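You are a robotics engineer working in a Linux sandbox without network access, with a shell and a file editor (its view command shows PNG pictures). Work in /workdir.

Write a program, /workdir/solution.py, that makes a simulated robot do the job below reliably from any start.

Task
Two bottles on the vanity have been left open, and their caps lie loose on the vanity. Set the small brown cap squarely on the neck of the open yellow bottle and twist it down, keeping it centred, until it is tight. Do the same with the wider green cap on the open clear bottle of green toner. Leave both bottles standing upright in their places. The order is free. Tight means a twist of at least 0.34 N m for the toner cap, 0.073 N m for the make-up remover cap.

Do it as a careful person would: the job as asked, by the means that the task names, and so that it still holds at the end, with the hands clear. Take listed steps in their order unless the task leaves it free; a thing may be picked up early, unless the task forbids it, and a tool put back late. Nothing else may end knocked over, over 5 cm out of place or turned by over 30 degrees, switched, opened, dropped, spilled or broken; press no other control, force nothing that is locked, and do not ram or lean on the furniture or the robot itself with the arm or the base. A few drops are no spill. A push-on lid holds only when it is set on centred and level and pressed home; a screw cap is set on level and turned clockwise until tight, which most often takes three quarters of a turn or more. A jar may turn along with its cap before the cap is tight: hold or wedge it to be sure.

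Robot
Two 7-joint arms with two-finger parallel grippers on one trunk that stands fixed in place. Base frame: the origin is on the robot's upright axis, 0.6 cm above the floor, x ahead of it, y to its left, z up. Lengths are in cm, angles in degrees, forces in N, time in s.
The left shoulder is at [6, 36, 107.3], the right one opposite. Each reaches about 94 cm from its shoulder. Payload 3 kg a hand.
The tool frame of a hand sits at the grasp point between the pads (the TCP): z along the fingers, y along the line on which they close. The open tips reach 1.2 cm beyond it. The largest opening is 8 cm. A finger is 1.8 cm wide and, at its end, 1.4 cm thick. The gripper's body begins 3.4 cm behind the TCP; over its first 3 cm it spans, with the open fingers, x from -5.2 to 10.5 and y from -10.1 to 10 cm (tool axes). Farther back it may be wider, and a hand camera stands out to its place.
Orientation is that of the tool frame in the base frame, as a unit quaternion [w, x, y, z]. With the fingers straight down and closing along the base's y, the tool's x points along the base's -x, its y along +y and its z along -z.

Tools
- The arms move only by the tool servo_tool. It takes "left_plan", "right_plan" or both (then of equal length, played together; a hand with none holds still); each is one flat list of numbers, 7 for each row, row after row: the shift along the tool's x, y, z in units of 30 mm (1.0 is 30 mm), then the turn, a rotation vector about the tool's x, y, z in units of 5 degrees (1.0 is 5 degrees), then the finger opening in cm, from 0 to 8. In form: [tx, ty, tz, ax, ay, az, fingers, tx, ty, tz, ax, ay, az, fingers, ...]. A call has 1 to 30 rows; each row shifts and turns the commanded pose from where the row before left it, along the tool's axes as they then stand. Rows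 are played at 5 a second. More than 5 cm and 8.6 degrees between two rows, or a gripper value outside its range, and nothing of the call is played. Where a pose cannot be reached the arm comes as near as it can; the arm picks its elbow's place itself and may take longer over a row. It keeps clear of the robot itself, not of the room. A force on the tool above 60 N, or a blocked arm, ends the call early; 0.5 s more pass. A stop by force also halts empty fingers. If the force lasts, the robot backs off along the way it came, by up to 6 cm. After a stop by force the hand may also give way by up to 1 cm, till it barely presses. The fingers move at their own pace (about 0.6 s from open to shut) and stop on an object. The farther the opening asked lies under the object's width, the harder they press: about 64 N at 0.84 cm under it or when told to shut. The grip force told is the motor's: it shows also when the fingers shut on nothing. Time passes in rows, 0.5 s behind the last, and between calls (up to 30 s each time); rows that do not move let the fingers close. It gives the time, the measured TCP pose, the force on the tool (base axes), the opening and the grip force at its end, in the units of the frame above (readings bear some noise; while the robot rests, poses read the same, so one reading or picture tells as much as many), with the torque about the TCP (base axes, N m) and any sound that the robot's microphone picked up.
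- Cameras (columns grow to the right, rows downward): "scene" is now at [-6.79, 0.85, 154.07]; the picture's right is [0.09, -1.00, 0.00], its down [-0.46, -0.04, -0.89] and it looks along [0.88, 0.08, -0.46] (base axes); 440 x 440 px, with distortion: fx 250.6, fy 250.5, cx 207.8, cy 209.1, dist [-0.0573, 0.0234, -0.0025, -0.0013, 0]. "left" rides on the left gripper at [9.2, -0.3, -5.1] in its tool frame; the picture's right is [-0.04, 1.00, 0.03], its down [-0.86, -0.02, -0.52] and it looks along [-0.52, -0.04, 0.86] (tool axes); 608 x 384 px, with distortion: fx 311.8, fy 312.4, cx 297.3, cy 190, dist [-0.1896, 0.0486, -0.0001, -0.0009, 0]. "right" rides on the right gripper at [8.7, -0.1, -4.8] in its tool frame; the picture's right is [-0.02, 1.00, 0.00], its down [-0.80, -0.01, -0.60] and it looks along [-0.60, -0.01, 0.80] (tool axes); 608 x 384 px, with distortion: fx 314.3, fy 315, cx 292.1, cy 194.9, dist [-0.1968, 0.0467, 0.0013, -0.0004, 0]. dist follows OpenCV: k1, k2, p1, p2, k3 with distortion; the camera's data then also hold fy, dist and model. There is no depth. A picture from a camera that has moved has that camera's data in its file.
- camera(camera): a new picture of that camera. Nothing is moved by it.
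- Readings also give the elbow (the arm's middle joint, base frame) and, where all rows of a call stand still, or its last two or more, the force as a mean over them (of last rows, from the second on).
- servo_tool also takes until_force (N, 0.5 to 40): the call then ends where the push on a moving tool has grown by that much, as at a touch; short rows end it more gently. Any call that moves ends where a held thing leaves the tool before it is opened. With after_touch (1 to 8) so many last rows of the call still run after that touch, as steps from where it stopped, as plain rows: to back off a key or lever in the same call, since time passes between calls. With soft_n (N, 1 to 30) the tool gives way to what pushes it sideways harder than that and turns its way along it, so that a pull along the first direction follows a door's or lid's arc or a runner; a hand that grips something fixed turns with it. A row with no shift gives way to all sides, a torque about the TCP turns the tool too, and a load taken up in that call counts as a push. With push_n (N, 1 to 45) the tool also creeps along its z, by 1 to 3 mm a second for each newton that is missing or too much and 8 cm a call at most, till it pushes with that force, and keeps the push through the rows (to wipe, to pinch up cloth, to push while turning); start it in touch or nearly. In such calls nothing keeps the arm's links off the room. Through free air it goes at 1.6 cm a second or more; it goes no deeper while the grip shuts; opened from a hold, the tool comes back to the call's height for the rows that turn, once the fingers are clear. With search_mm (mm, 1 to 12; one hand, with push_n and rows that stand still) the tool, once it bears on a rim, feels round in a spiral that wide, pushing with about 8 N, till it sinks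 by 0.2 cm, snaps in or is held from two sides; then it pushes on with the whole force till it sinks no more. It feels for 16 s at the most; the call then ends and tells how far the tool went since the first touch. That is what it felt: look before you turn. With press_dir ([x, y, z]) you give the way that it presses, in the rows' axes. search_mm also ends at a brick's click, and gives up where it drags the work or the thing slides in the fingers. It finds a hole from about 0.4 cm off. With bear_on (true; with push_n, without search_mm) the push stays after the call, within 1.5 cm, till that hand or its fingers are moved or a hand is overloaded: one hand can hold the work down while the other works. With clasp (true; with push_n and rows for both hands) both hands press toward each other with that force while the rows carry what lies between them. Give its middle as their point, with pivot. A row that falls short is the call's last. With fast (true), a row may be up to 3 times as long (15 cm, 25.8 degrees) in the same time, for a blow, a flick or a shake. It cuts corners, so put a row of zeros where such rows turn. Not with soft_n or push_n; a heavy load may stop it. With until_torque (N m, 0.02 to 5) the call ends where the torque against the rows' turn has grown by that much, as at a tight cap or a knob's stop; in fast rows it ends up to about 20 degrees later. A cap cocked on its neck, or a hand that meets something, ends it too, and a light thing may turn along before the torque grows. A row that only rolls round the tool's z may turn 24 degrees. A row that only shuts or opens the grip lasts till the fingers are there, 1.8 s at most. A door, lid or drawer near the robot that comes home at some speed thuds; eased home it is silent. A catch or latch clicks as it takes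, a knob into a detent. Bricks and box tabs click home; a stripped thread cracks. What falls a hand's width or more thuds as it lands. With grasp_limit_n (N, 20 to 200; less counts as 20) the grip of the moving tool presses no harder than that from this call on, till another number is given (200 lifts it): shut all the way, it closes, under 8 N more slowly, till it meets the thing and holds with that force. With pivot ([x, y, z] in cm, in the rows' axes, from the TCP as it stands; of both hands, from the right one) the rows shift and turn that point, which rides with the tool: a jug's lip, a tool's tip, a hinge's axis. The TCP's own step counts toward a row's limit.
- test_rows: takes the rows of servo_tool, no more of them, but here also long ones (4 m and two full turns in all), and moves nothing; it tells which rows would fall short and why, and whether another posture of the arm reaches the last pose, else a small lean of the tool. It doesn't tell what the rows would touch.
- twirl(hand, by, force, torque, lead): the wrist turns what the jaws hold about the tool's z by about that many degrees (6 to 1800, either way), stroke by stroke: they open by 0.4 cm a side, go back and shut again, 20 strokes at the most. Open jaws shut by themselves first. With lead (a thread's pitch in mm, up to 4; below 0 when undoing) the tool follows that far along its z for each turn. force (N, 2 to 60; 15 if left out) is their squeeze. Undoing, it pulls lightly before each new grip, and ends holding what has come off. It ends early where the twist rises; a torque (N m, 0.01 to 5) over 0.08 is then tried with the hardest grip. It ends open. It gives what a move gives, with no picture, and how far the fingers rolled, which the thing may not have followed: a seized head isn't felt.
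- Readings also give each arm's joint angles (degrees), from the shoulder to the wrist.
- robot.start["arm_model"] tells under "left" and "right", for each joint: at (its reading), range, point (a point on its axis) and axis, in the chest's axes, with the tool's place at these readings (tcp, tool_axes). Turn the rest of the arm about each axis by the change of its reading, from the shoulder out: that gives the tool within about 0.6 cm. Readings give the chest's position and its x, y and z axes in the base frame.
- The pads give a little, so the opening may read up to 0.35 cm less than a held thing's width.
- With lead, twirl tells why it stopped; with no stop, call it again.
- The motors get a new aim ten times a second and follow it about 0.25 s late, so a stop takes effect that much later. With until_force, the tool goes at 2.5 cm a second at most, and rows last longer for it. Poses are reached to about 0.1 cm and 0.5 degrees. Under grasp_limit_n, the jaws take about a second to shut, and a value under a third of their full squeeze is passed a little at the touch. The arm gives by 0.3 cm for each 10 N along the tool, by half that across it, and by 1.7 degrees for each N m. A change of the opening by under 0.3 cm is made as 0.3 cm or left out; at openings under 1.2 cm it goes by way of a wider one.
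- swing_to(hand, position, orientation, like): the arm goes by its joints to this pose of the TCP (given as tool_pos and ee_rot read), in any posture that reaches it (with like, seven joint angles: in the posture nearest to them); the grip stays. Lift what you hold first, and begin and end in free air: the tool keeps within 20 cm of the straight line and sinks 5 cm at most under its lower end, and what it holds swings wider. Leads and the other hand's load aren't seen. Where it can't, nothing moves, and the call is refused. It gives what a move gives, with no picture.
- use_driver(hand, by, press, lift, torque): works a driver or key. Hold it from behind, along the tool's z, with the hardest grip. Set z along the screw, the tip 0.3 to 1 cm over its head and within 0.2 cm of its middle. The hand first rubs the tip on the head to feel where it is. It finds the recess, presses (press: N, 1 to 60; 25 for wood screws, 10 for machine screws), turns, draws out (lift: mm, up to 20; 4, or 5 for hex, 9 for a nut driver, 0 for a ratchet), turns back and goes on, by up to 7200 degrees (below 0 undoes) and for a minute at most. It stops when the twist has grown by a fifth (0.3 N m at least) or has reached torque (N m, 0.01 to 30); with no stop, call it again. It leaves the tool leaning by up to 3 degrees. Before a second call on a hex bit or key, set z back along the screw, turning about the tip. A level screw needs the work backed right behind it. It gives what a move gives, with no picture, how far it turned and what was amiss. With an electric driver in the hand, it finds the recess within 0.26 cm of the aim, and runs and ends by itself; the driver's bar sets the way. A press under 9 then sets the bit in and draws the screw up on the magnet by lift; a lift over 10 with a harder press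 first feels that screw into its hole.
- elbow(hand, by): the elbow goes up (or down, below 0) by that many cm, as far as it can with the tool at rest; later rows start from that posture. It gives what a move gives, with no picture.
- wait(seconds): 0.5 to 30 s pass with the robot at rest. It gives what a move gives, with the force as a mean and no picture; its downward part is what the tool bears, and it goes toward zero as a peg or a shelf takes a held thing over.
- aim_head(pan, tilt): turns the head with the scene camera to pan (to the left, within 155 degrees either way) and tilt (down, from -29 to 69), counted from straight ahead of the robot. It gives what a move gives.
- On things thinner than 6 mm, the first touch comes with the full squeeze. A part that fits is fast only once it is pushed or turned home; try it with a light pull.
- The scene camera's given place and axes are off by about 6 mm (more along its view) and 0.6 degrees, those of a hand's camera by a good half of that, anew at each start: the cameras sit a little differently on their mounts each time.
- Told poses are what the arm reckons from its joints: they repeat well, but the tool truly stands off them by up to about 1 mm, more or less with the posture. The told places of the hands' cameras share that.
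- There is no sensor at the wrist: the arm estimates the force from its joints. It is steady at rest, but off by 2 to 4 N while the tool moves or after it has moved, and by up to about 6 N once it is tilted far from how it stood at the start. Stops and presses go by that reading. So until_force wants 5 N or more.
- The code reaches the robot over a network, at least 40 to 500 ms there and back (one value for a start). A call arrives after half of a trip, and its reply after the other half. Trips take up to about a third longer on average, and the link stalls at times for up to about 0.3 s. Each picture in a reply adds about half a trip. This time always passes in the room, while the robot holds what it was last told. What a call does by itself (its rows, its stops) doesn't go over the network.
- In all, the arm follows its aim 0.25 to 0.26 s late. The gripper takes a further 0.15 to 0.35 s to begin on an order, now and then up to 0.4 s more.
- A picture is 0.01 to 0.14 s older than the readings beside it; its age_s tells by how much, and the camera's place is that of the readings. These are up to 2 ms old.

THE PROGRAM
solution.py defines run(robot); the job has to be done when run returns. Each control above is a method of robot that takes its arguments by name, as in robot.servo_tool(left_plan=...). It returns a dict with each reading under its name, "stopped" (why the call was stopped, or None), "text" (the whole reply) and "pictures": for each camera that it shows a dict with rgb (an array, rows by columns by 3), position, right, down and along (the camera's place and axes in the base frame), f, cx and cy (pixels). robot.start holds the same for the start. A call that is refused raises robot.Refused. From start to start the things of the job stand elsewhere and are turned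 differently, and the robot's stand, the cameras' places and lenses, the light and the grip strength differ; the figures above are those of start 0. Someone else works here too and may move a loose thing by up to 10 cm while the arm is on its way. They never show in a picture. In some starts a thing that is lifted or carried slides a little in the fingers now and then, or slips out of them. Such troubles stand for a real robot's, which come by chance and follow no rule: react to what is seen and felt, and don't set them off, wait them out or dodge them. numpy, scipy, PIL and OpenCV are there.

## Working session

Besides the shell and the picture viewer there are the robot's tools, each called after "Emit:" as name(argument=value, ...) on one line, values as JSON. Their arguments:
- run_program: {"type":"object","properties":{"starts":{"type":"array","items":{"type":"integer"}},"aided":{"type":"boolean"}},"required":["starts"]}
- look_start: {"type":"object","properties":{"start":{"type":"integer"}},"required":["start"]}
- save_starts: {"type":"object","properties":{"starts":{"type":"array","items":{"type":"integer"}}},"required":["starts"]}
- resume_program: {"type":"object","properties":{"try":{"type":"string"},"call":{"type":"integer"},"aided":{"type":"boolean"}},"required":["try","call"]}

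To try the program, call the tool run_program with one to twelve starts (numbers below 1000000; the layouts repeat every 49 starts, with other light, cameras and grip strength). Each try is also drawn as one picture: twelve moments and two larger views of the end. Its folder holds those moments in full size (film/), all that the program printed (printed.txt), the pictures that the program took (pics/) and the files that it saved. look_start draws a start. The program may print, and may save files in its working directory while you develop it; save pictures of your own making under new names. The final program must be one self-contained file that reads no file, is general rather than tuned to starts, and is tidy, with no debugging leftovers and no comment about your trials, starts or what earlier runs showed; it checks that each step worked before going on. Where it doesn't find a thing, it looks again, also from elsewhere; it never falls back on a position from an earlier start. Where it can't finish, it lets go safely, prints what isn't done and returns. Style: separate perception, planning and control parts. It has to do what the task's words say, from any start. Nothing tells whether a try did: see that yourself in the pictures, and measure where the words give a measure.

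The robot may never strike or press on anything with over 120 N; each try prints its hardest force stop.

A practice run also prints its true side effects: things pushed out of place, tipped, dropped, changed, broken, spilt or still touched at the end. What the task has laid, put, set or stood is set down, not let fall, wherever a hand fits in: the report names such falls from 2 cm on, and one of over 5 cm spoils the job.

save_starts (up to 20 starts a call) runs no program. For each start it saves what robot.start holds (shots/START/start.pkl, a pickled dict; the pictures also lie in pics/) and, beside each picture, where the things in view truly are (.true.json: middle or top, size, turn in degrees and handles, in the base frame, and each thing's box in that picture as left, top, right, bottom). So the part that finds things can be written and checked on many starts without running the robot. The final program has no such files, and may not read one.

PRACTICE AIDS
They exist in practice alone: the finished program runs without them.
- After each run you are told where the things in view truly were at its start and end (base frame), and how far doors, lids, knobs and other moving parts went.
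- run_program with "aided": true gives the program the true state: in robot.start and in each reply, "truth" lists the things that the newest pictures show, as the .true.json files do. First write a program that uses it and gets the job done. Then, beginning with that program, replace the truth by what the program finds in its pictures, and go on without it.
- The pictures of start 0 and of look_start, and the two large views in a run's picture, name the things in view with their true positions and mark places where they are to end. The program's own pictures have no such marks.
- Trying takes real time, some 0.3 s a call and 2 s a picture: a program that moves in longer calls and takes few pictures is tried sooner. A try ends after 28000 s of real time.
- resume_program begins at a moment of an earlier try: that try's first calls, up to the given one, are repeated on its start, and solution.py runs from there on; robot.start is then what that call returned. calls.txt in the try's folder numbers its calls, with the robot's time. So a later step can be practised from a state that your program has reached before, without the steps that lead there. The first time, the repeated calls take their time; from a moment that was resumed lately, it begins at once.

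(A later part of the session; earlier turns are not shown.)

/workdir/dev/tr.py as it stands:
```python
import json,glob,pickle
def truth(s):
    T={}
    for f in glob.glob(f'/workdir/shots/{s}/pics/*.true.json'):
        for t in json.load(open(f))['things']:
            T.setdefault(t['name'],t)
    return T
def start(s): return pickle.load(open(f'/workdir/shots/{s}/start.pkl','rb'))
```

View /workdir/dev/m_scene.png

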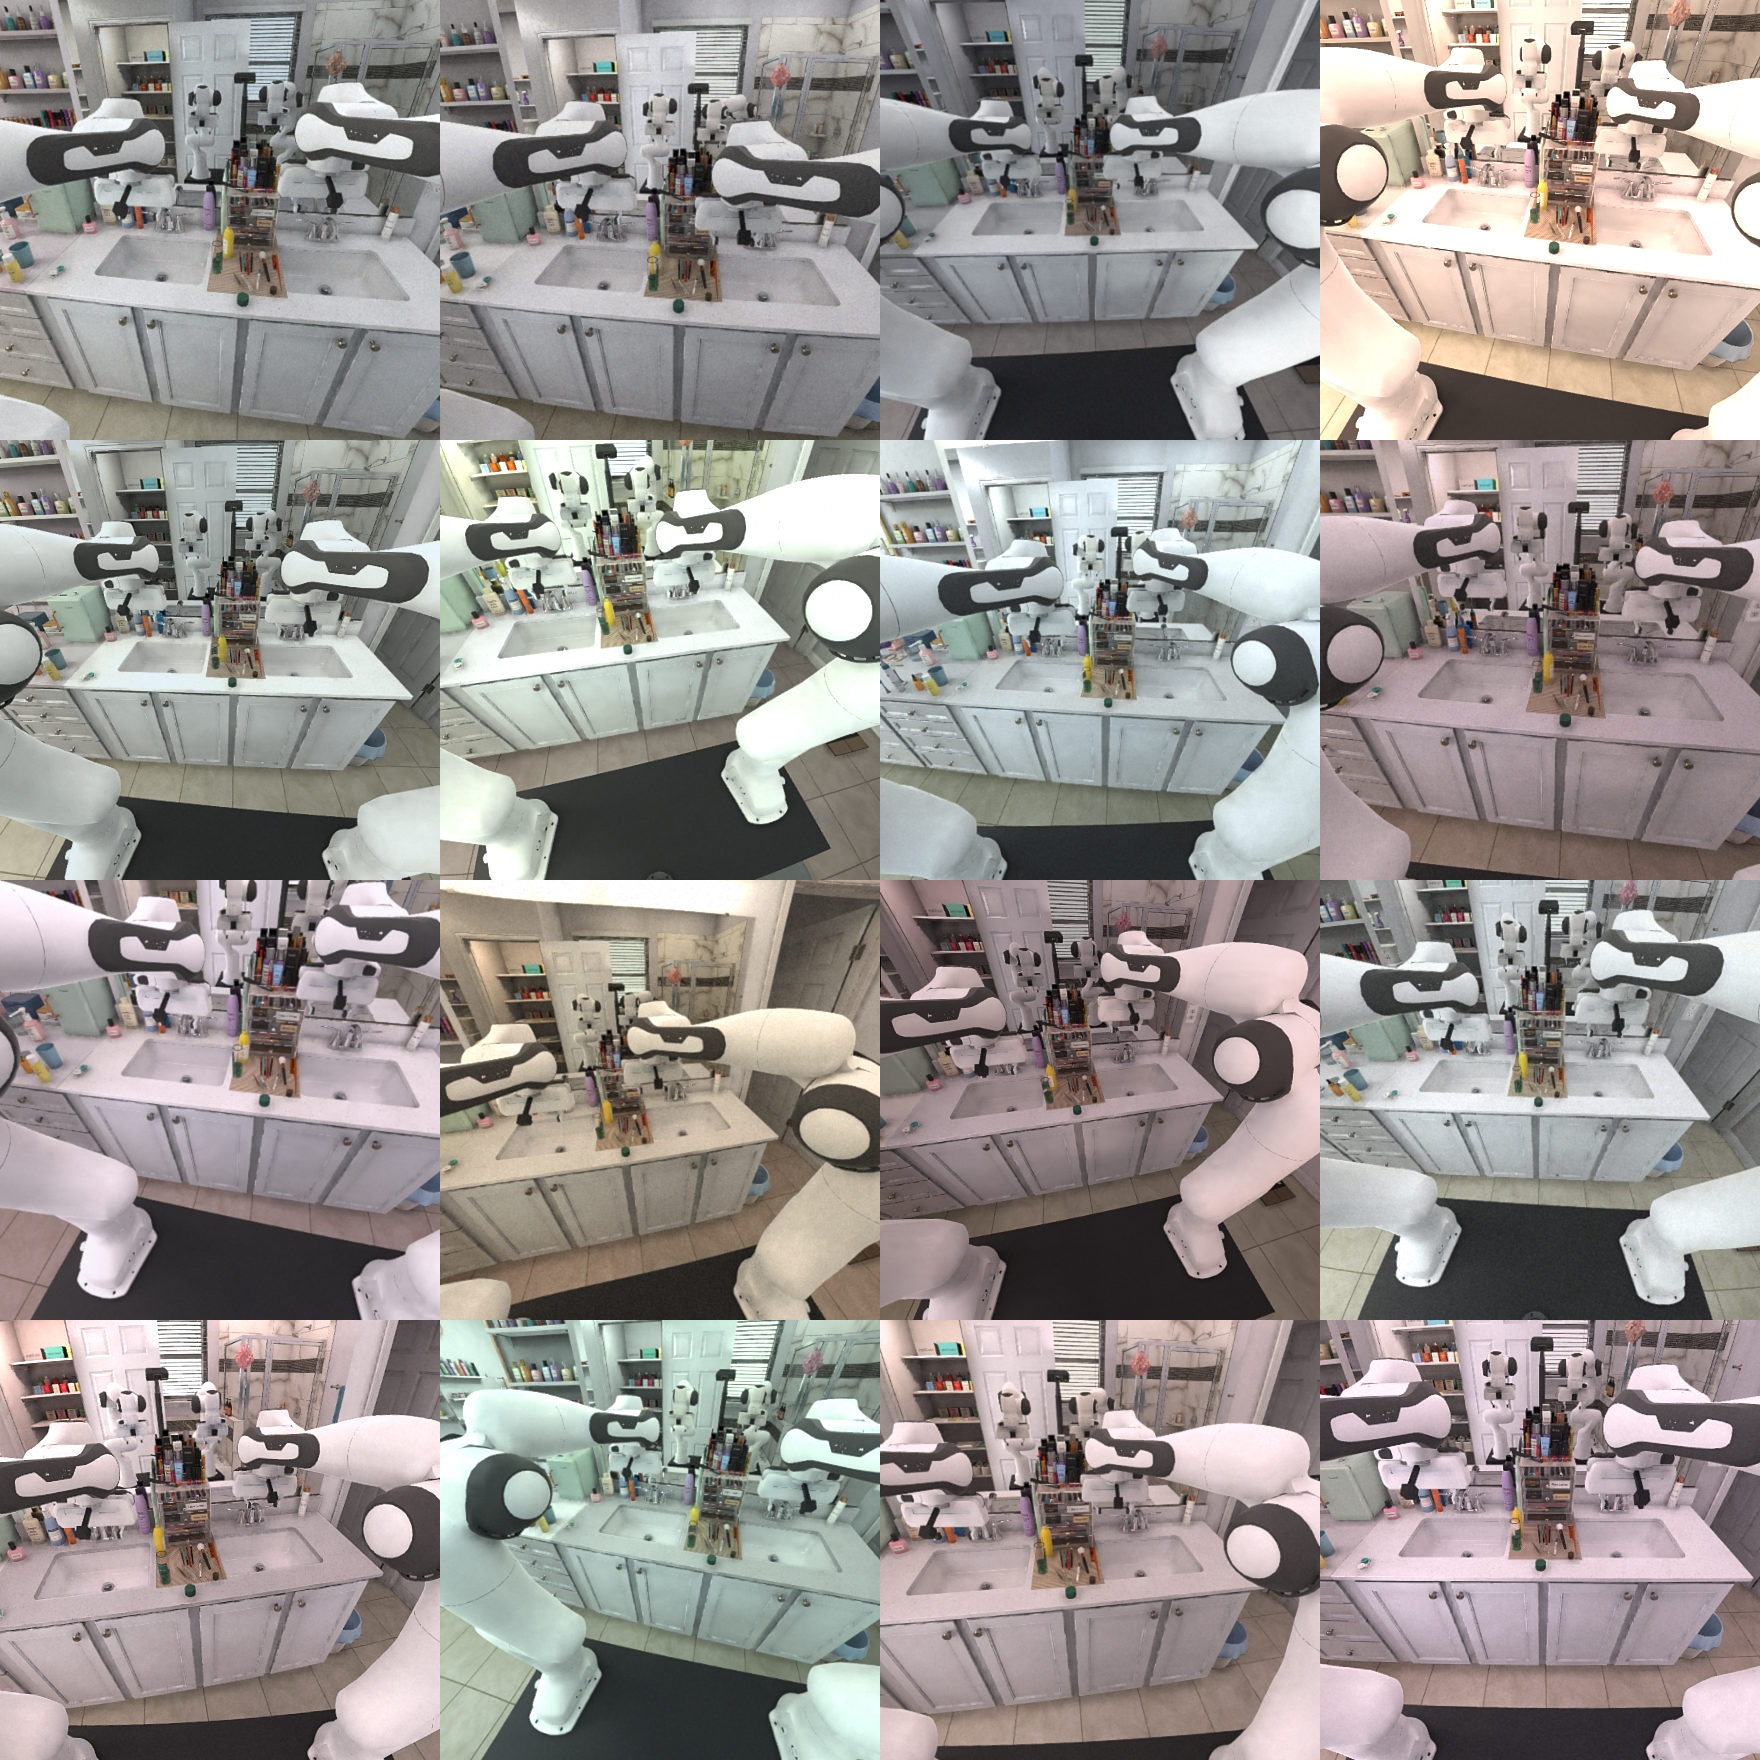

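View /workdir/dev/m_right.png

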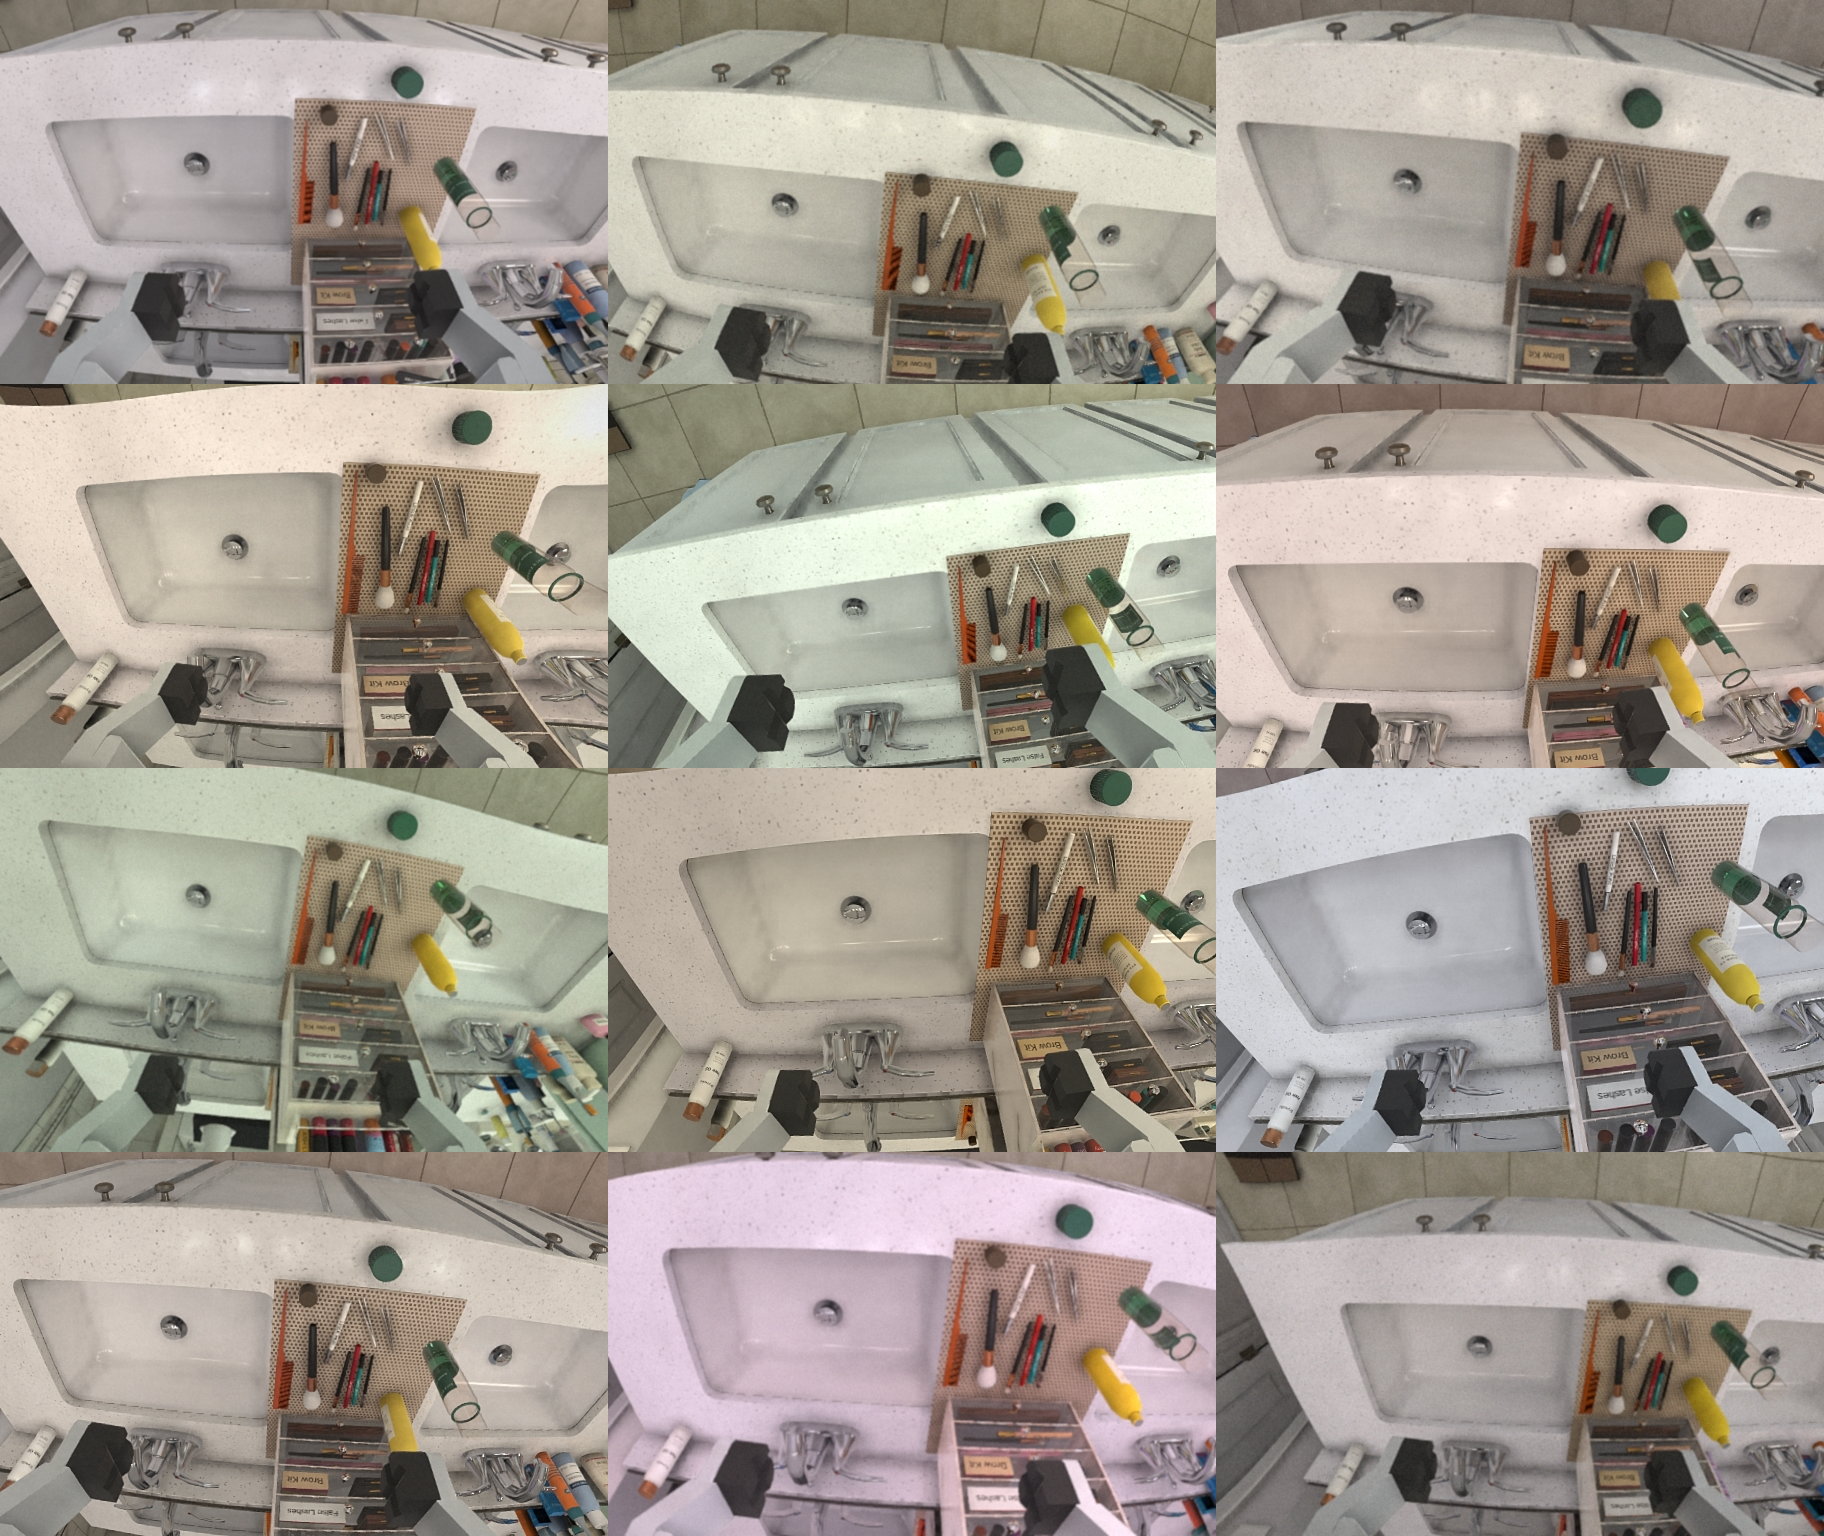

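```bash
cd /workdir && cat > dev/base.py <<'E'
import numpy as np, pickle, cv2
from scipy.spatial.transform import Rotation as Rot

def quat_R(q): return Rot.from_quat([q[1],q[2],q[3],q[0]]).as_matrix()
def R_quat(R):
    q=Rot.from_matrix(R).as_quat(); return [q[3],q[0],q[1],q[2]]
def Rz(a): return Rot.from_euler('z',a,degrees=True).as_matrix()
def Ry(a): return Rot.from_euler('y',a,degrees=True).as_matrix()
DOWN=np.diag([-1.,1,-1])
def att(heading,dip=90): return Rz(heading)@Ry(dip-90)@DOWN
class Bot:
    def __init__(s,robot):
        s.r=robot; s.s=robot.start; s.log=[]
    def pose(s,h): return np.array(s.s[h+'_tool_pos']),quat_R(s.s[h+'_ee_rot'])
    def rows(s,h,p,R,g,step=3.,turn=7.):
        p0,R0=s.pose(h)
        rv=Rot.from_matrix(R0.T@R).as_rotvec()
        n=int(max(1,np.ceil(np.linalg.norm(p-p0)/step),np.ceil(np.degrees(np.linalg.norm(rv))/turn)))
        out=[]
        for i in range(n):
            Ri=R0@Rot.from_rotvec(rv*i/n).as_matrix()
            out.append(list(Ri.T@(p-p0)/n/3)+list(np.degrees(rv)/n/5)+[g])
        return out
    def play(s,h,rows,**k):
        for i in range(0,len(rows),30):
            s.s=s.r.servo_tool(**{h+'_plan':[float(x) for r in rows[i:i+30] for x in r]},**k)
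            if s.s['stopped']: print('STOP',s.s['stopped']); break
        return s.s
    def move(s,h,p,R,g=8,step=3.,turn=7.,**k):
        p=np.array(p,float)
        s.play(h,s.rows(h,p,R,g,step,turn),**k)
        p1,R1=s.pose(h)
        print(h,'to',p.round(2),'err',(p1-p).round(2),round(np.degrees(Rot.from_matrix(R1.T@R).magnitude()),2),'q',s.s[h+'_joint angles'],'F',s.s[h+'_wrist_force'],'gap',s.s[h+'_finger_gap'],'t',s.s['t'],list(s.s.get('pictures',{})))
        return s.s
    def pic(s,c,tag=''):
        r=s.r.camera(camera=c)
        s.log.append(dict(tag=tag,cam=c,pic=r['pictures'][c],truth=r.get('truth'),state={k:v for k,v in s.s.items() if k not in('pictures','truth')}))
        pickle.dump(s.log,open('log.pkl','wb'))
        return r
E
cat dev/base.py > solution.py; cat >> solution.py <<'E'

def run(robot):
    b=Bot(robot)
    print([a for a in dir(robot) if not a.startswith('_')])
    T={t['name']:np.array(t['centre']) for t in robot.start['truth']}
    r=robot.aim_head(pan=0,tilt=42); print(r['text'],list(r))
    r=b.pic('scene'); print(r['text'],list(r))
    r=b.move('right',[55,-5,112],att(0)); print(r['text'],list(r))
    b.pic('right')
    t=T['toner bottle']
    b.move('left',[45,40,120],att(0))
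    b.move('right',[t[0]-2,t[1]-1,110],att(30)); b.pic('right')
    b.move('right',[t[0]-2,t[1]-1,106],att(30)); b.pic('right')
    y=T['make-up remover bottle']
    b.move('right',[y[0]-4,y[1]-4,107],att(50,80)); b.pic('right')
    b.move('right',[55,-15,112],att(0))
    c=T['make-up remover cap']
    b.move('right',[c[0],c[1],95],att(0)); b.pic('right')
    b.move('right',[50,-25,112],att(0))
    b.move('left',[45,12,115],att(-45,20)); b.pic('scene'); b.pic('left')
    b.move('right',[36,-12,125],att(60,40)); b.pic('right'); b.pic('scene')
    b.move('left',[42,10,115],att(-30,0)); b.pic('right');b.pic('scene')
    b.move('left',[42,10,115],att(-80,0)); b.pic('right');b.pic('scene')
E
```

```text
(no output)
```

Emit:
run_program(starts=[0], aided=true)

```text
start 0: the program ran to its end; ended at 26 s after 27 calls; force stops 0; side effects: none; picture: runs/003_start0/film.png
truly, at the start (base frame, cm): make-up remover bottle middle [81.6, 1.4, 93.3], turned -164.0 degrees; toner bottle middle [70.9, 5.5, 94.1], turned -44.0 degrees; make-up remover cap middle [61.3, -15.5, 86.9], turned -92.0 degrees; lipstick cap middle [90.8, -14.9, 117.2], turned -122.0 degrees; mascara middle [91.3, -17.0, 118.0], turned -92.0 degrees; lipstick middle [90.8, -14.9, 115.5], turned -122.0 degrees; lipstick cap middle [91.4, -12.9, 117.2], turned -122.0 degrees; lipstick cap middle [91.1, -10.7, 117.2], turned -122.0 degrees; toner cap middle [56.1, -4.4, 86.9], turned -88.0 degrees; lipstick middle [91.4, -12.9, 115.5], turned -122.0 degrees; lipstick middle [91.1, -10.7, 115.5], turned -122.0 degrees; eye cream tube middle [91.3, -6.9, 116.8], turned -104.0 degrees; eye pencil middle [67.6, -10.7, 86.1], turned -10.0 degrees; lash serum cap middle [94.7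, -15.1, 124.2], turned -122.0 degrees; tweezers arm middle [65.4, -6.3, 86.1], turned to -0.0 degrees (shut 0.0, open 5.0); tweezers middle [65.2, -5.9, 86.1], turned -156.0 degrees
truly, at the end (base frame, cm): make-up remover bottle middle [81.6, 1.4, 93.3], turned -164.0 degrees; toner bottle middle [70.9, 5.5, 94.1], turned -44.0 degrees; toner cap middle [56.1, -4.4, 86.9], turned -88.0 degrees; make-up remover cap middle [61.3, -15.5, 86.9], turned -92.0 degrees; eye pencil middle [67.6, -10.7, 86.1], turned -10.0 degrees
truly, parts that move: tweezers arm turns from 0 (shut) to 5 (open) degrees: -0 at the start, -0 to -0 on the way, -0 at the end; tweezers arm turns from 0 (shut) to 5 (open) degrees: -0 at the start, -0 to -0 on the way, -0 at the end; tweezers arm turns from 0 (shut) to 5 (open) degrees: -0 at the start, -0 to -0 on the way, -0 at the end; blush compact lid turns from 0 (shut) to 125 (open) degrees: -0 at the start, -0 to -0 on the way, -0 at the end; blush compact lid turns from 0 (shut) to 125 (open) degrees: -0 at the start, -0 to -0 on the way, -0 at the end; eyeshadow quad lid turns from 0 (shut) to 125 (open) degrees: -0 at the start, -0 to -0 on the way, -0 at the end; organiser wide upper drawer slides from 0 (shut) to 102 (open) mm: 0.1 at the start, 0.1 to 0.1 on the way, 0.1 at the end; powder compact lid turns from 0 (shut) to 125 (open) degrees: -0 at the start, -0 to -0 on the way, -0 at the end
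ool_pos: [54.99, -4.92, 112.09]
right_ee_rot: [0.0, 0.001, 1.0, -0.001]
right_wrist_force: [-0.5, -1.3, -1.6]
right_wrist_torque: [0.21, -0.08, 0.1]
right_finger_gap: 7.99
right_finger_force: 0.0
right_joint angles: [16.0, 4.0, 16.9, 106.3, -1.3, 69.9, 33.4]
right_elbow: [14.99, -30.9, 138.29]
right joints allow a turn about the tool's z of: [80.0, -240.0]
chest position: [-0.02, -0.02, 107.29]
chest axes: [[1.0, 0.0, 0.0002], [0.0, 1.0, 0.0001], [-0.0002, -0.0001, 1.0]]
head pan, tilt: [0.0, 42.1] ['stopped', 'text', 't', 'left_tool_pos', 'left_ee_rot', 'left_wrist_force', 'left_wrist_torque', 'left_finger_gap', 'left_finger_force', 'left_joint angles', 'left_elbow', 'right_tool_pos', 'right_ee_rot', 'right_wrist_force', 'right_wrist_torque', 'right_finger_gap', 'right_finger_force', 'right_joint angles', 'right_elbow', "right joints allow a turn about the tool's z of", 'chest position', 'chest axes', 'head pan, tilt', 'truth', 'pictures']
left to [ 45.  40. 120.] err [-0.04  0.03 -0.04] 0.2 q [0.2, -30.6, -4.8, 129.7, -2.3, 80.7, -3.7] F [2.3, 0.2, -0.7] gap 7.99 t 5.1 []
right to [ 68.9   4.5 110. ] err [-0.06  0.05 -0.09] 0.53 q [23.2, 43.1, 18.1, 52.1, -12.2, 86.8, 7.1] F [-0.5, -0.4, -1.2] gap 7.99 t 6.9 []
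right to [ 68.9   4.5 106. ] err [0.   0.01 0.04] 0.23 q [22.0, 41.4, 18.0, 60.7, -12.2, 79.4, 7.8] F [-0.2, -0.2, 0.1] gap 7.99 t 7.9 []
right to [ 77.6  -2.6 107. ] err [0.04 0.08 0.02] 0.54 q [12.2, 45.2, 21.0, 56.3, -11.0, 71.1, -21.1] F [-0.7, -0.7, -1.6] gap 7.99 t 9.4 []
right to [ 55. -15. 112.] err [-0.03 -0.06  0.04] 0.34 q [5.9, -4.6, 16.8, 116.4, 1.2, 68.1, 22.4] F [0.6, -0.1, -1.8] gap 7.99 t 11.9 []
right to [ 61.3 -15.5  95. ] err [-0.04  0.02 -0.01] 0.28 q [6.1, 15.8, 14.9, 117.2, -5.7, 47.6, 24.4] F [0.1, -1.2, -0.5] gap 7.99 t 13.9 []
right to [ 50. -25. 112.] err [ 0.05 -0.1   0.  ] 0.32 q [2.0, -18.4, 10.8, 130.7, 3.9, 67.7, 10.7] F [0.6, -1.4, -1.8] gap 7.99 t 16.1 []
left to [ 45.  12. 115.] err [ 0.03 -0.01  0.04] 0.17 q [79.3, -41.1, -43.8, 167.7, 16.2, -28.0, -40.4] F [0.3, 2.4, -0.8] gap 7.99 t 19.8 []
right to [ 36. -12. 125.] err [-0.11 -0.11  0.04] 0.33 q [35.5, -56.3, -1.3, 155.9, 31.3, 37.6, -43.6] F [-0.5, -2.3, 0.1] gap 7.99 t 22.8 []
left to [ 42.  10. 115.] err [ 2.6   1.78 -0.04] 22.09 q [68.7, -33.2, -38.9, 169.2, -2.2, -32.6, -20.0] F [-0.4, 3.8, 0.8] gap 7.99 t 23.9 []
left to [ 42.  10. 115.] err [-0.08 -0.07 -0.07] 0.32 q [98.0, -87.5, -86.4, 163.8, -39.2, -2.2, -46.7] F [-0.9, 1.3, 0.5] gap 7.99 t 25.8 []
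```

```bash
cd /workdir/runs/003_start0; ls . pics film; cat calls.txt | cut -c1-150 | head -12; head -c 1800 printed.txt; cat > /workdir/dev/mont.py <<'E'
import sys,glob
from PIL import Image
def mont(ims,out,c=3,scale=1):
    ims=[Image.open(i) if isinstance(i,str) else (Image.fromarray(i) if not isinstance(i,Image.Image) else i) for i in ims]
    w=max(i.width for i in ims);h=max(i.height for i in ims)
    M=Image.new('RGB',(w*c,h*((len(ims)+c-1)//c)))
    for k,i in enumerate(ims): M.paste(i,(w*(k%c),h*(k//c)))
    if scale!=1: M=M.resize((int(M.width*scale),int(M.height*scale)),Image.LANCZOS)
    M.save(out)
if __name__=='__main__':
    mont(sys.argv[4:],sys.argv[1],int(sys.argv[2]),float(sys.argv[3]))
E
python3 /workdir/dev/mont.py /workdir/dev/a.png 3 1 pics/*.png
```

```text
.:
calls.txt
film
film.png
log.pkl
pics
printed.txt
solution.py

film:
00_0s.png
01_1s.png
02_7s.png
03_7s.png
04_12s.png
05_20s.png
06_20s.png
07_23s.png
08_24s.png
09_24s.png
10_26s.png
11_26s.png

pics:
000_left.json
000_left.png
000_right.json
000_right.png
000_scene.json
000_scene.png
002_scene.json
002_scene.png
004_right.json
004_right.png
008_right.json
008_right.png
010_right.json
010_right.png
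012_right.json
012_right.png
016_right.json
016_right.png
020_scene.json
020_scene.png
021_left.json
021_left.png
023_right.json
023_right.png
024_scene.json
024_scene.png
026_right.json
026_right.png
027_scene.json
027_scene.png
029_right.json
029_right.png
030_scene.json
030_scene.png
1 1.2 s aim_head
2 1.3 s camera
3 3.3 s servo_tool
4 3.3 s camera
5 5.1 s servo_tool
6 6.9 s servo_tool
7 6.9 s camera
8 7.9 s servo_tool
9 8.0 s camera
10 9.4 s servo_tool
11 9.4 s camera
12 11.9 s servo_tool
['Refused', 'start']
t: 1.2
left_tool_pos: [49.49, 25.01, 122.32]
left_ee_rot: [0.0, 0.001, 1.0, 0.0]
left_wrist_force: [0.0, 0.1, 0.0]
left_wrist_torque: [-0.01, 0.0, 0.0]
left_finger_gap: 7.99
left_finger_force: 0.1
left_joint angles: [6.0, -20.3, 6.8, 117.5, 2.4, 82.6, 12.0]
left_elbow: [2.7, 35.39, 139.8]
right_tool_pos: [52.07, -20.61, 124.97]
right_ee_rot: [0.0, 0.001, 1.0, 0.0]
right_wrist_force: [-0.2, -0.1, 0.1]
right_wrist_torque: [0.01, 0.0, 0.05]
right_finger_gap: 7.99
right_finger_force: 0.1
right_joint angles: [9.4, -13.2, 7.9, 106.8, 1.8, 86.3, 17.0]
right_elbow: [6.61, -34.81, 139.89]
chest position: [0.0, -0.01, 107.29]
chest axes: [[1.0, 0.0, 0.0], [0.0, 1.0, 0.0], [0.0, 0.0, 1.0]]
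head pan, tilt: [0.0, 42.1] ['stopped', 'text', 't', 'left_tool_pos', 'left_ee_rot', 'left_wrist_force', 'left_wrist_torque', 'left_finger_gap', 'left_finger_force', 'left_joint angles', 'left_elbow', 'right_tool_pos', 'right_ee_rot', 'right_wrist_force', 'right_wrist_torque', 'right_finger_gap', 'right_finger_force', 'right_joint angles', 'right_elbow', 'chest position', 'chest axes', 'head pan, tilt', 'truth', 'pictures']
taken ['stopped', 'text', 'taken', 'truth', 'pictures']
right to [ 55.  -5. 112.] err [-0.01  0.08  0.09] 0.16 q [16.0, 4.0, 16.9, 106.3, -1.3, 69.9, 33.4] F [-0.5, -1.3, -1.6] gap 7.99 t 3.3 []
t: 3.3
left_tool_pos: [49.47, 25.0, 122.33]
left_ee_rot: [0.0, 0.001, 1.0, 0.0]
left_wrist_force: [-0.5, 0.4, -0.8]
left_wrist_torque: [-0.16, -0.06, 0.08]
left_finger_gap: 7.99
left_finger_force: 0.2
left_joint angles: [6.0, -20.3, 6.8, 117.5, 2.3, 82.6, 12.0]
left_elbow: [2.7, 35.39, 139.8]
right_tool_pos: [54.99, -4.92, 112.09]
right_ee_rot: [0.0, 0.001, 1.0, -0.001]
right_wrist_force: [-0.5, -1.3, -1.6]
right_wrist_torque: [0.21, -0.08, 0.1]
right_finger_gap: 
```

View /workdir/dev/a.png

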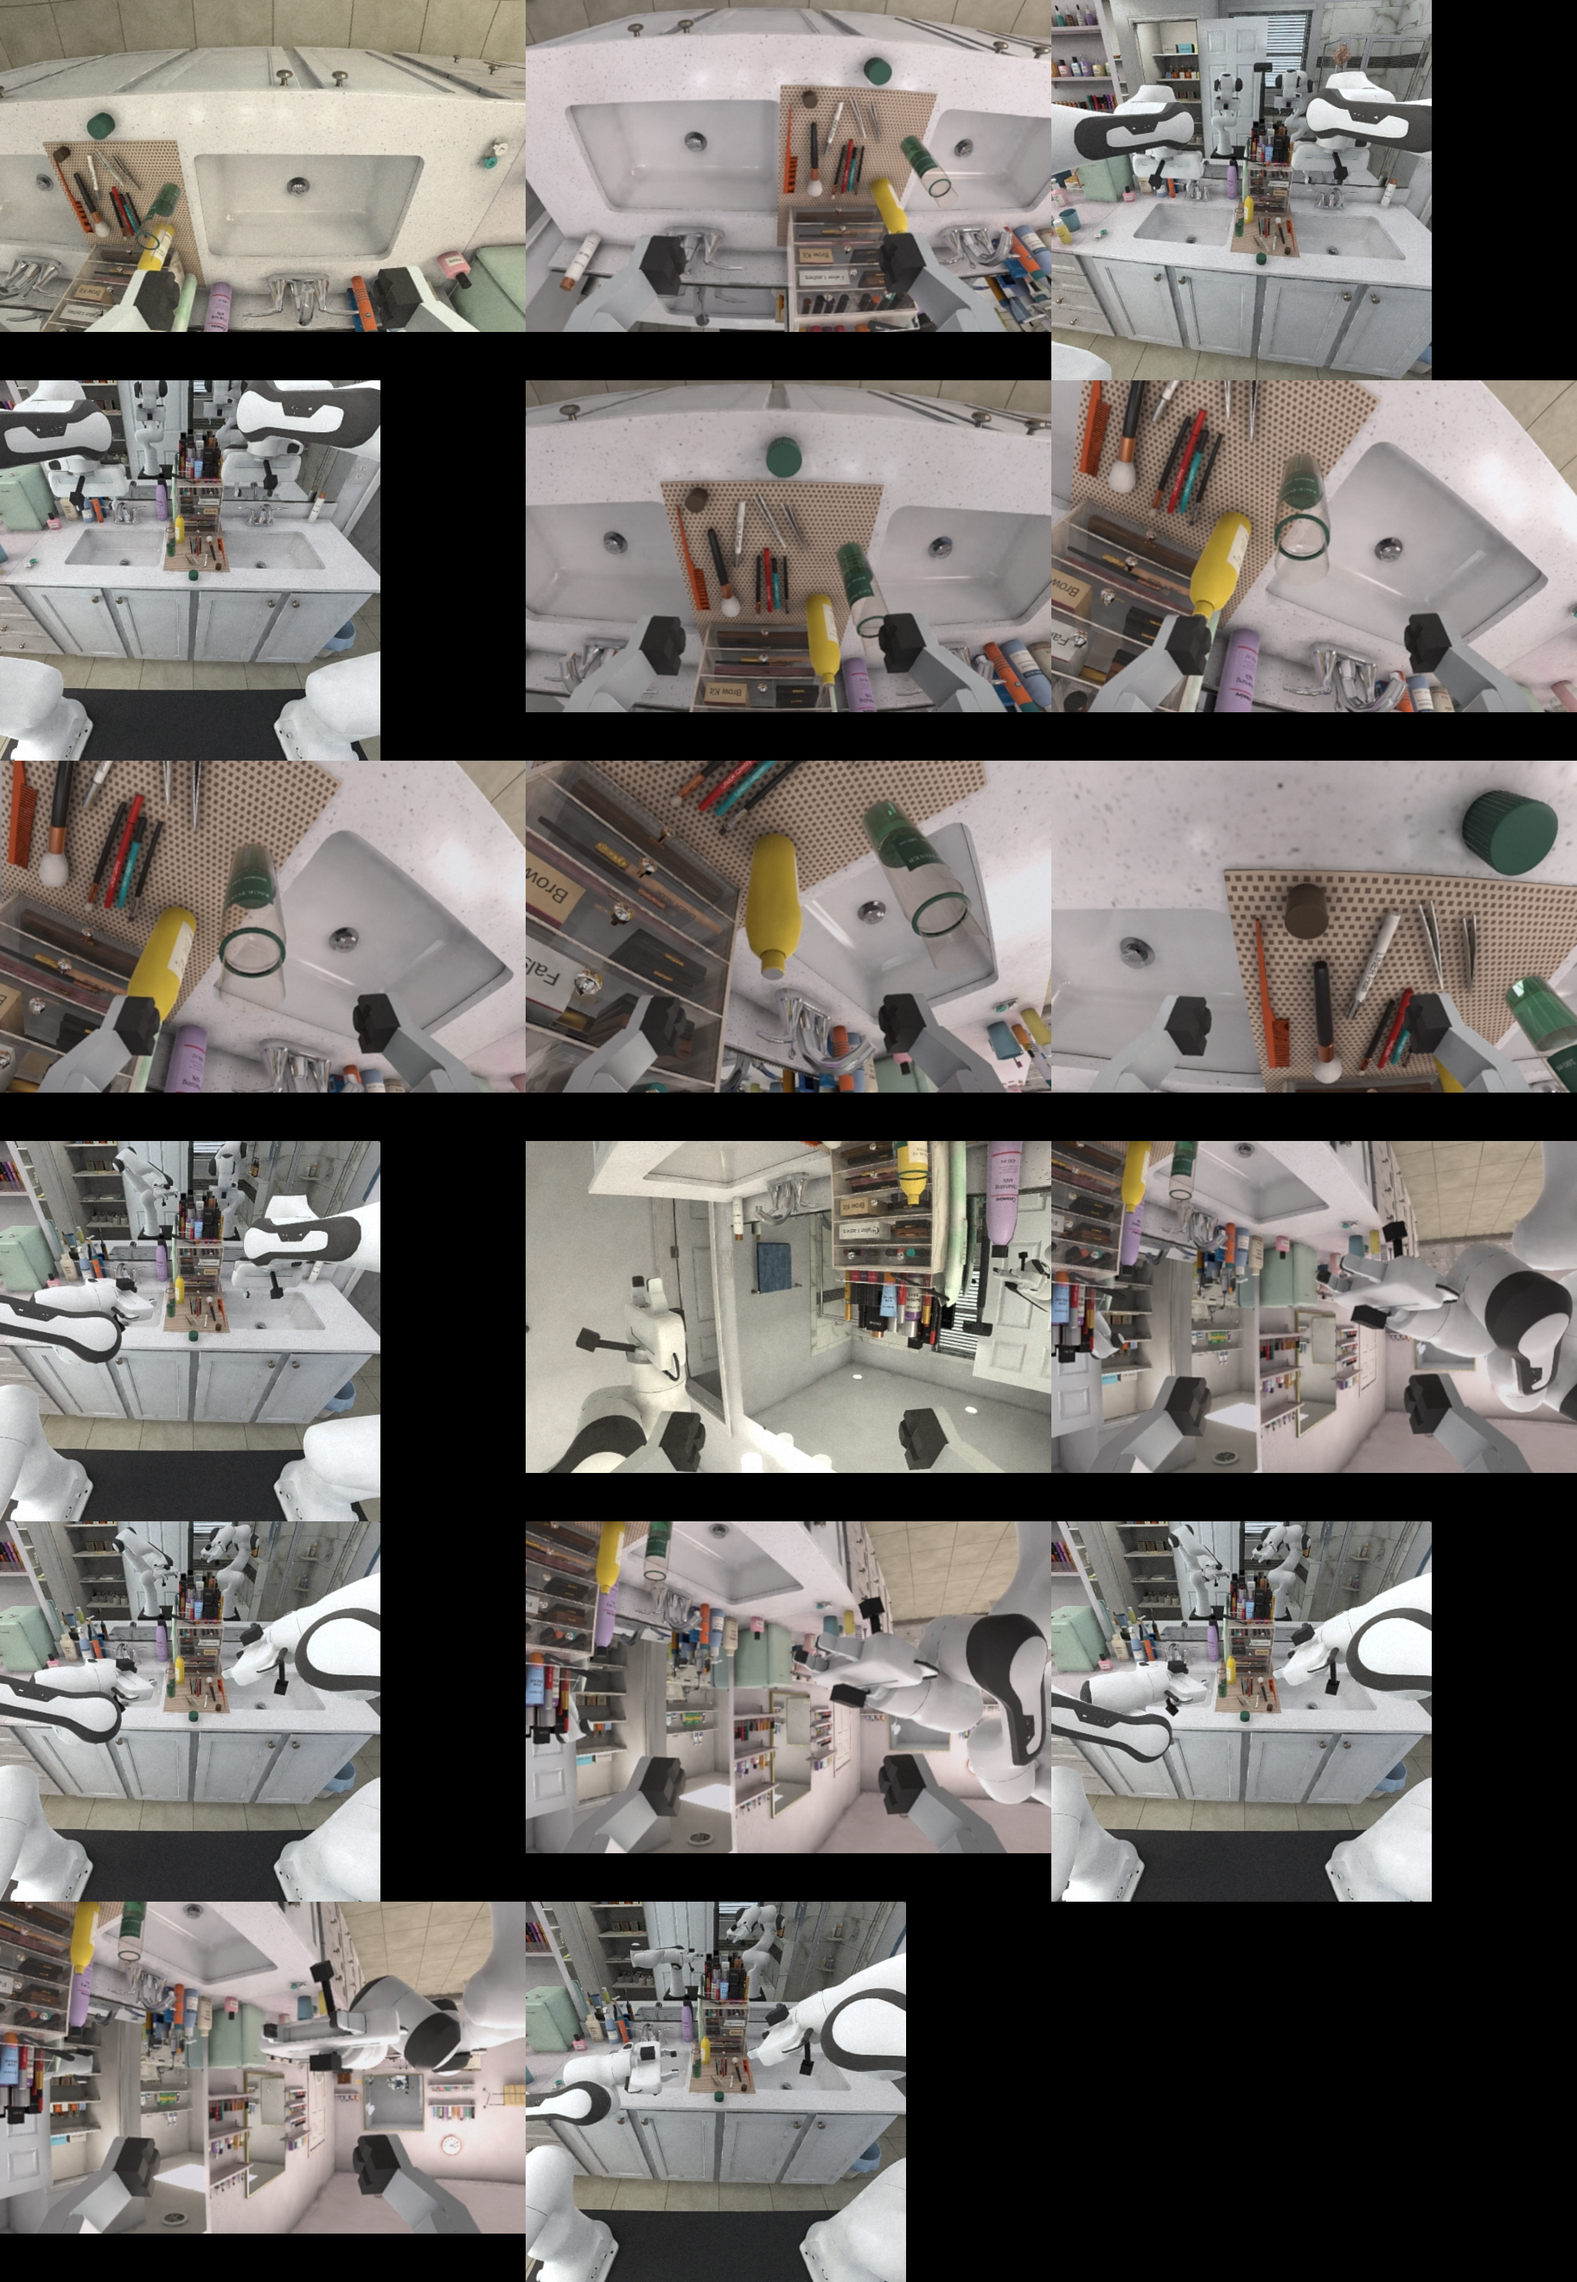

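View /workdir/runs/003_start0/film.png

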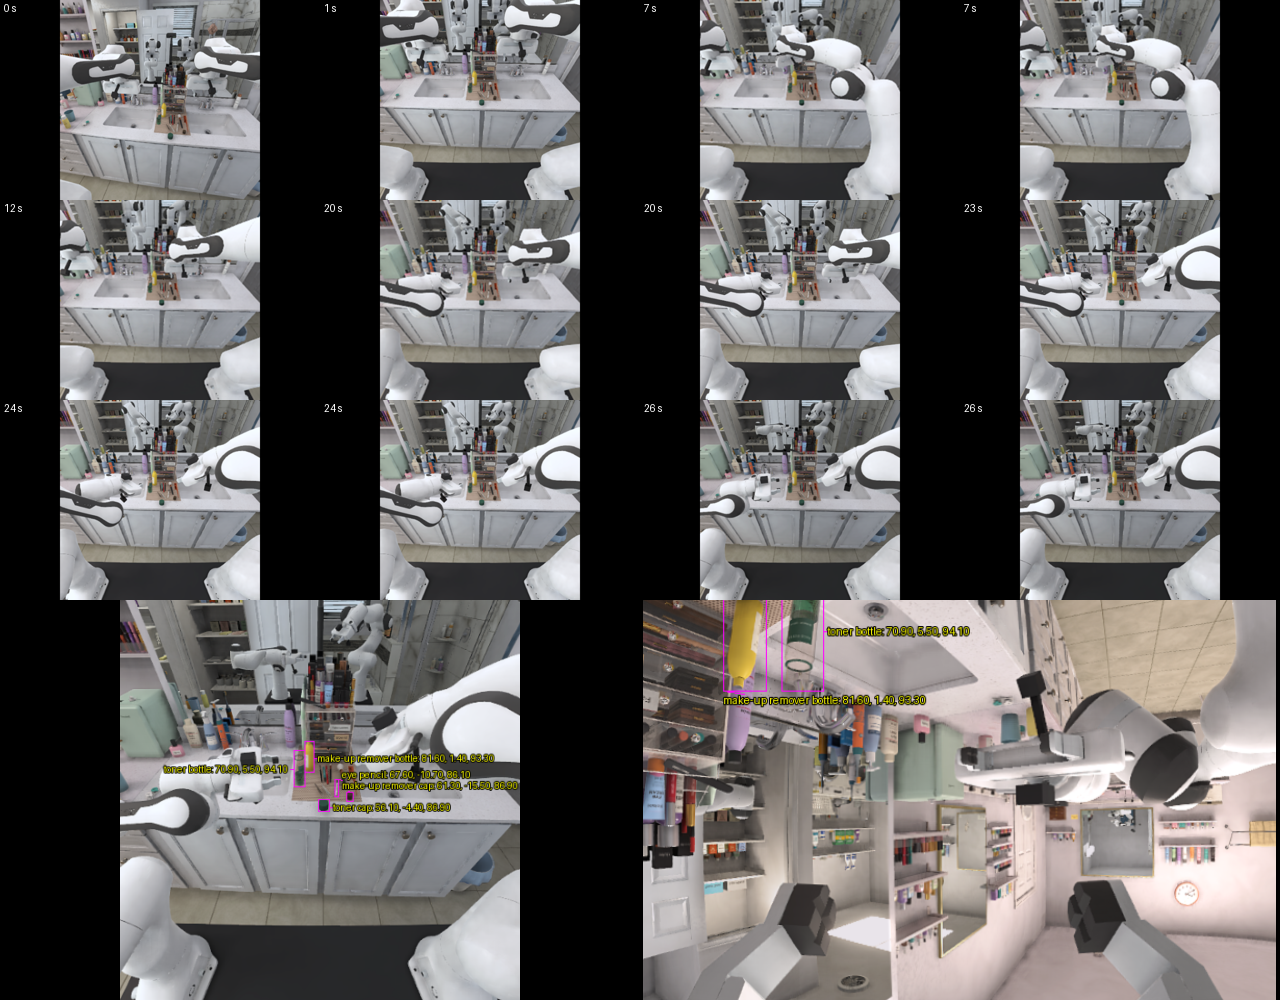

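```bash
cd /workdir/dev; cat > cam.py <<'E'
import numpy as np, cv2
def KD(p): return np.array([[p['f'],0,p['cx']],[0,p['fy'],p['cy']],[0,0,1.]]),np.array(p['dist'],float)
def axes(p): return np.array([p['right'],p['down'],p['along']],float)
def proj(p,X):
    X=np.atleast_2d(X); c=(X-p['position'])@axes(p).T
    K,D=KD(p); return cv2.projectPoints(c,np.zeros(3),np.zeros(3),K,D)[0][:,0]
def ray(p,uv):
    K,D=KD(p); n=cv2.undistortPointsIter(np.array(uv,float).reshape(-1,1,2),K,D,None,None,(3,50,1e-6))[:,0]
    d=np.c_[n,np.ones(len(n))]@axes(p); return d/np.linalg.norm(d,axis=1)[:,None]
def plane(p,o,ex,ey,xr,yr,ppc,grid=True):
    xs=np.arange(xr[0],xr[1],1/ppc); ys=np.arange(yr[1],yr[0],-1/ppc)
    X,Y=np.meshgrid(xs,ys); P=np.array(o)+X[...,None]*np.array(ex)+Y[...,None]*np.array(ey)
    uv=proj(p,P.reshape(-1,3)).reshape(*X.shape,2).astype(np.float32)
    im=cv2.remap(p['rgb'],uv[...,0],uv[...,1],cv2.INTER_CUBIC)
    if grid:
        for x in range(int(np.ceil(xr[0])),int(xr[1])+1):
            for y in range(int(np.ceil(yr[0])),int(yr[1])+1):
                cv2.circle(im,(int(round((x-xr[0])*ppc)),int(round((yr[1]-y)*ppc))),2 if x%5==0 and y%5==0 else 1,(255,0,0) if x%5==0 or y%5==0 else (0,0,255),-1)
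    return im
E
python3 -c "
from tr import *; from base import *; from cam import *; from mont import mont
P=[];A=[]
for s in range(36):
    d=start(s)
    for h in ('left','right'):
        R=quat_R(d[h+'_ee_rot']);p=d['pictures'][h]
        P.append(list(R.T@(p['position']-d[h+'_tool_pos']))+list(R.T@p['along'])+[(R.T@p['right'])[0],p['f']])
P=np.array(P);np.set_printoptions(suppress=True,precision=2);print(P.min(0),P.max(0),P.mean(0),sep='\n')
L=pickle.load(open('../runs/003_start0/log.pkl','rb'))
for i,l in enumerate(L): print(i,l['cam'],l['pic']['position'])
ims=[]
for i,c in ((4,[81.6,1.4,85.7]),(8,[81.6,1.4,85.7]),(3,[70.9,5.5,85.7]),(8,[70.9,5.5,85.7])):
    p=L[i]['pic'];d=np.array(c)-p['position'];d[2]=0;d/=np.linalg.norm(d)
    ims.append(plane(p,c,[d[1],-d[0],0],[0,0,1],(-4,4),(-2,21),30))
mont(ims,'a.png',4)
l=L[12];R=quat_R(l['state']['left_ee_rot']);print(R.T@(l['pic']['position']-l['state']['left_tool_pos']))
mont([plane(l['pic'],l['state']['left_tool_pos'],R[:,2],-R[:,0],(-30,4),(-14,9),25)],'b.png',1)
"
```

```text
[  8.3   -0.57  -5.4   -0.63  -0.07   0.78  -0.11 237.7 ]
[  9.69   0.65  -4.69  -0.49   0.06   0.87   0.12 355.3 ]
[  8.93   0.06  -5.06  -0.56   0.     0.83   0.   303.98]
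0 scene [ -7.61  -0.   151.73]
1 right [ 46.14  -4.97 116.88]
2 right [ 61.28   0.08 114.83]
3 right [ 61.3    0.01 110.86]
4 right [ 71.5   -9.89 110.16]
5 right [ 52.42 -15.51  99.79]
6 scene [ -7.62  -0.   151.73]
7 left [ 39.2   17.4  108.21]
8 right [ 31.34 -20.26 121.31]
9 scene [ -7.61  -0.02 151.73]
10 right [ 31.34 -20.25 121.32]
11 scene [ -7.62  -0.   151.73]
12 right [ 31.33 -20.26 121.32]
13 scene [ -7.6    0.01 151.73]
[ -6.41 -15.53  27.97]
```

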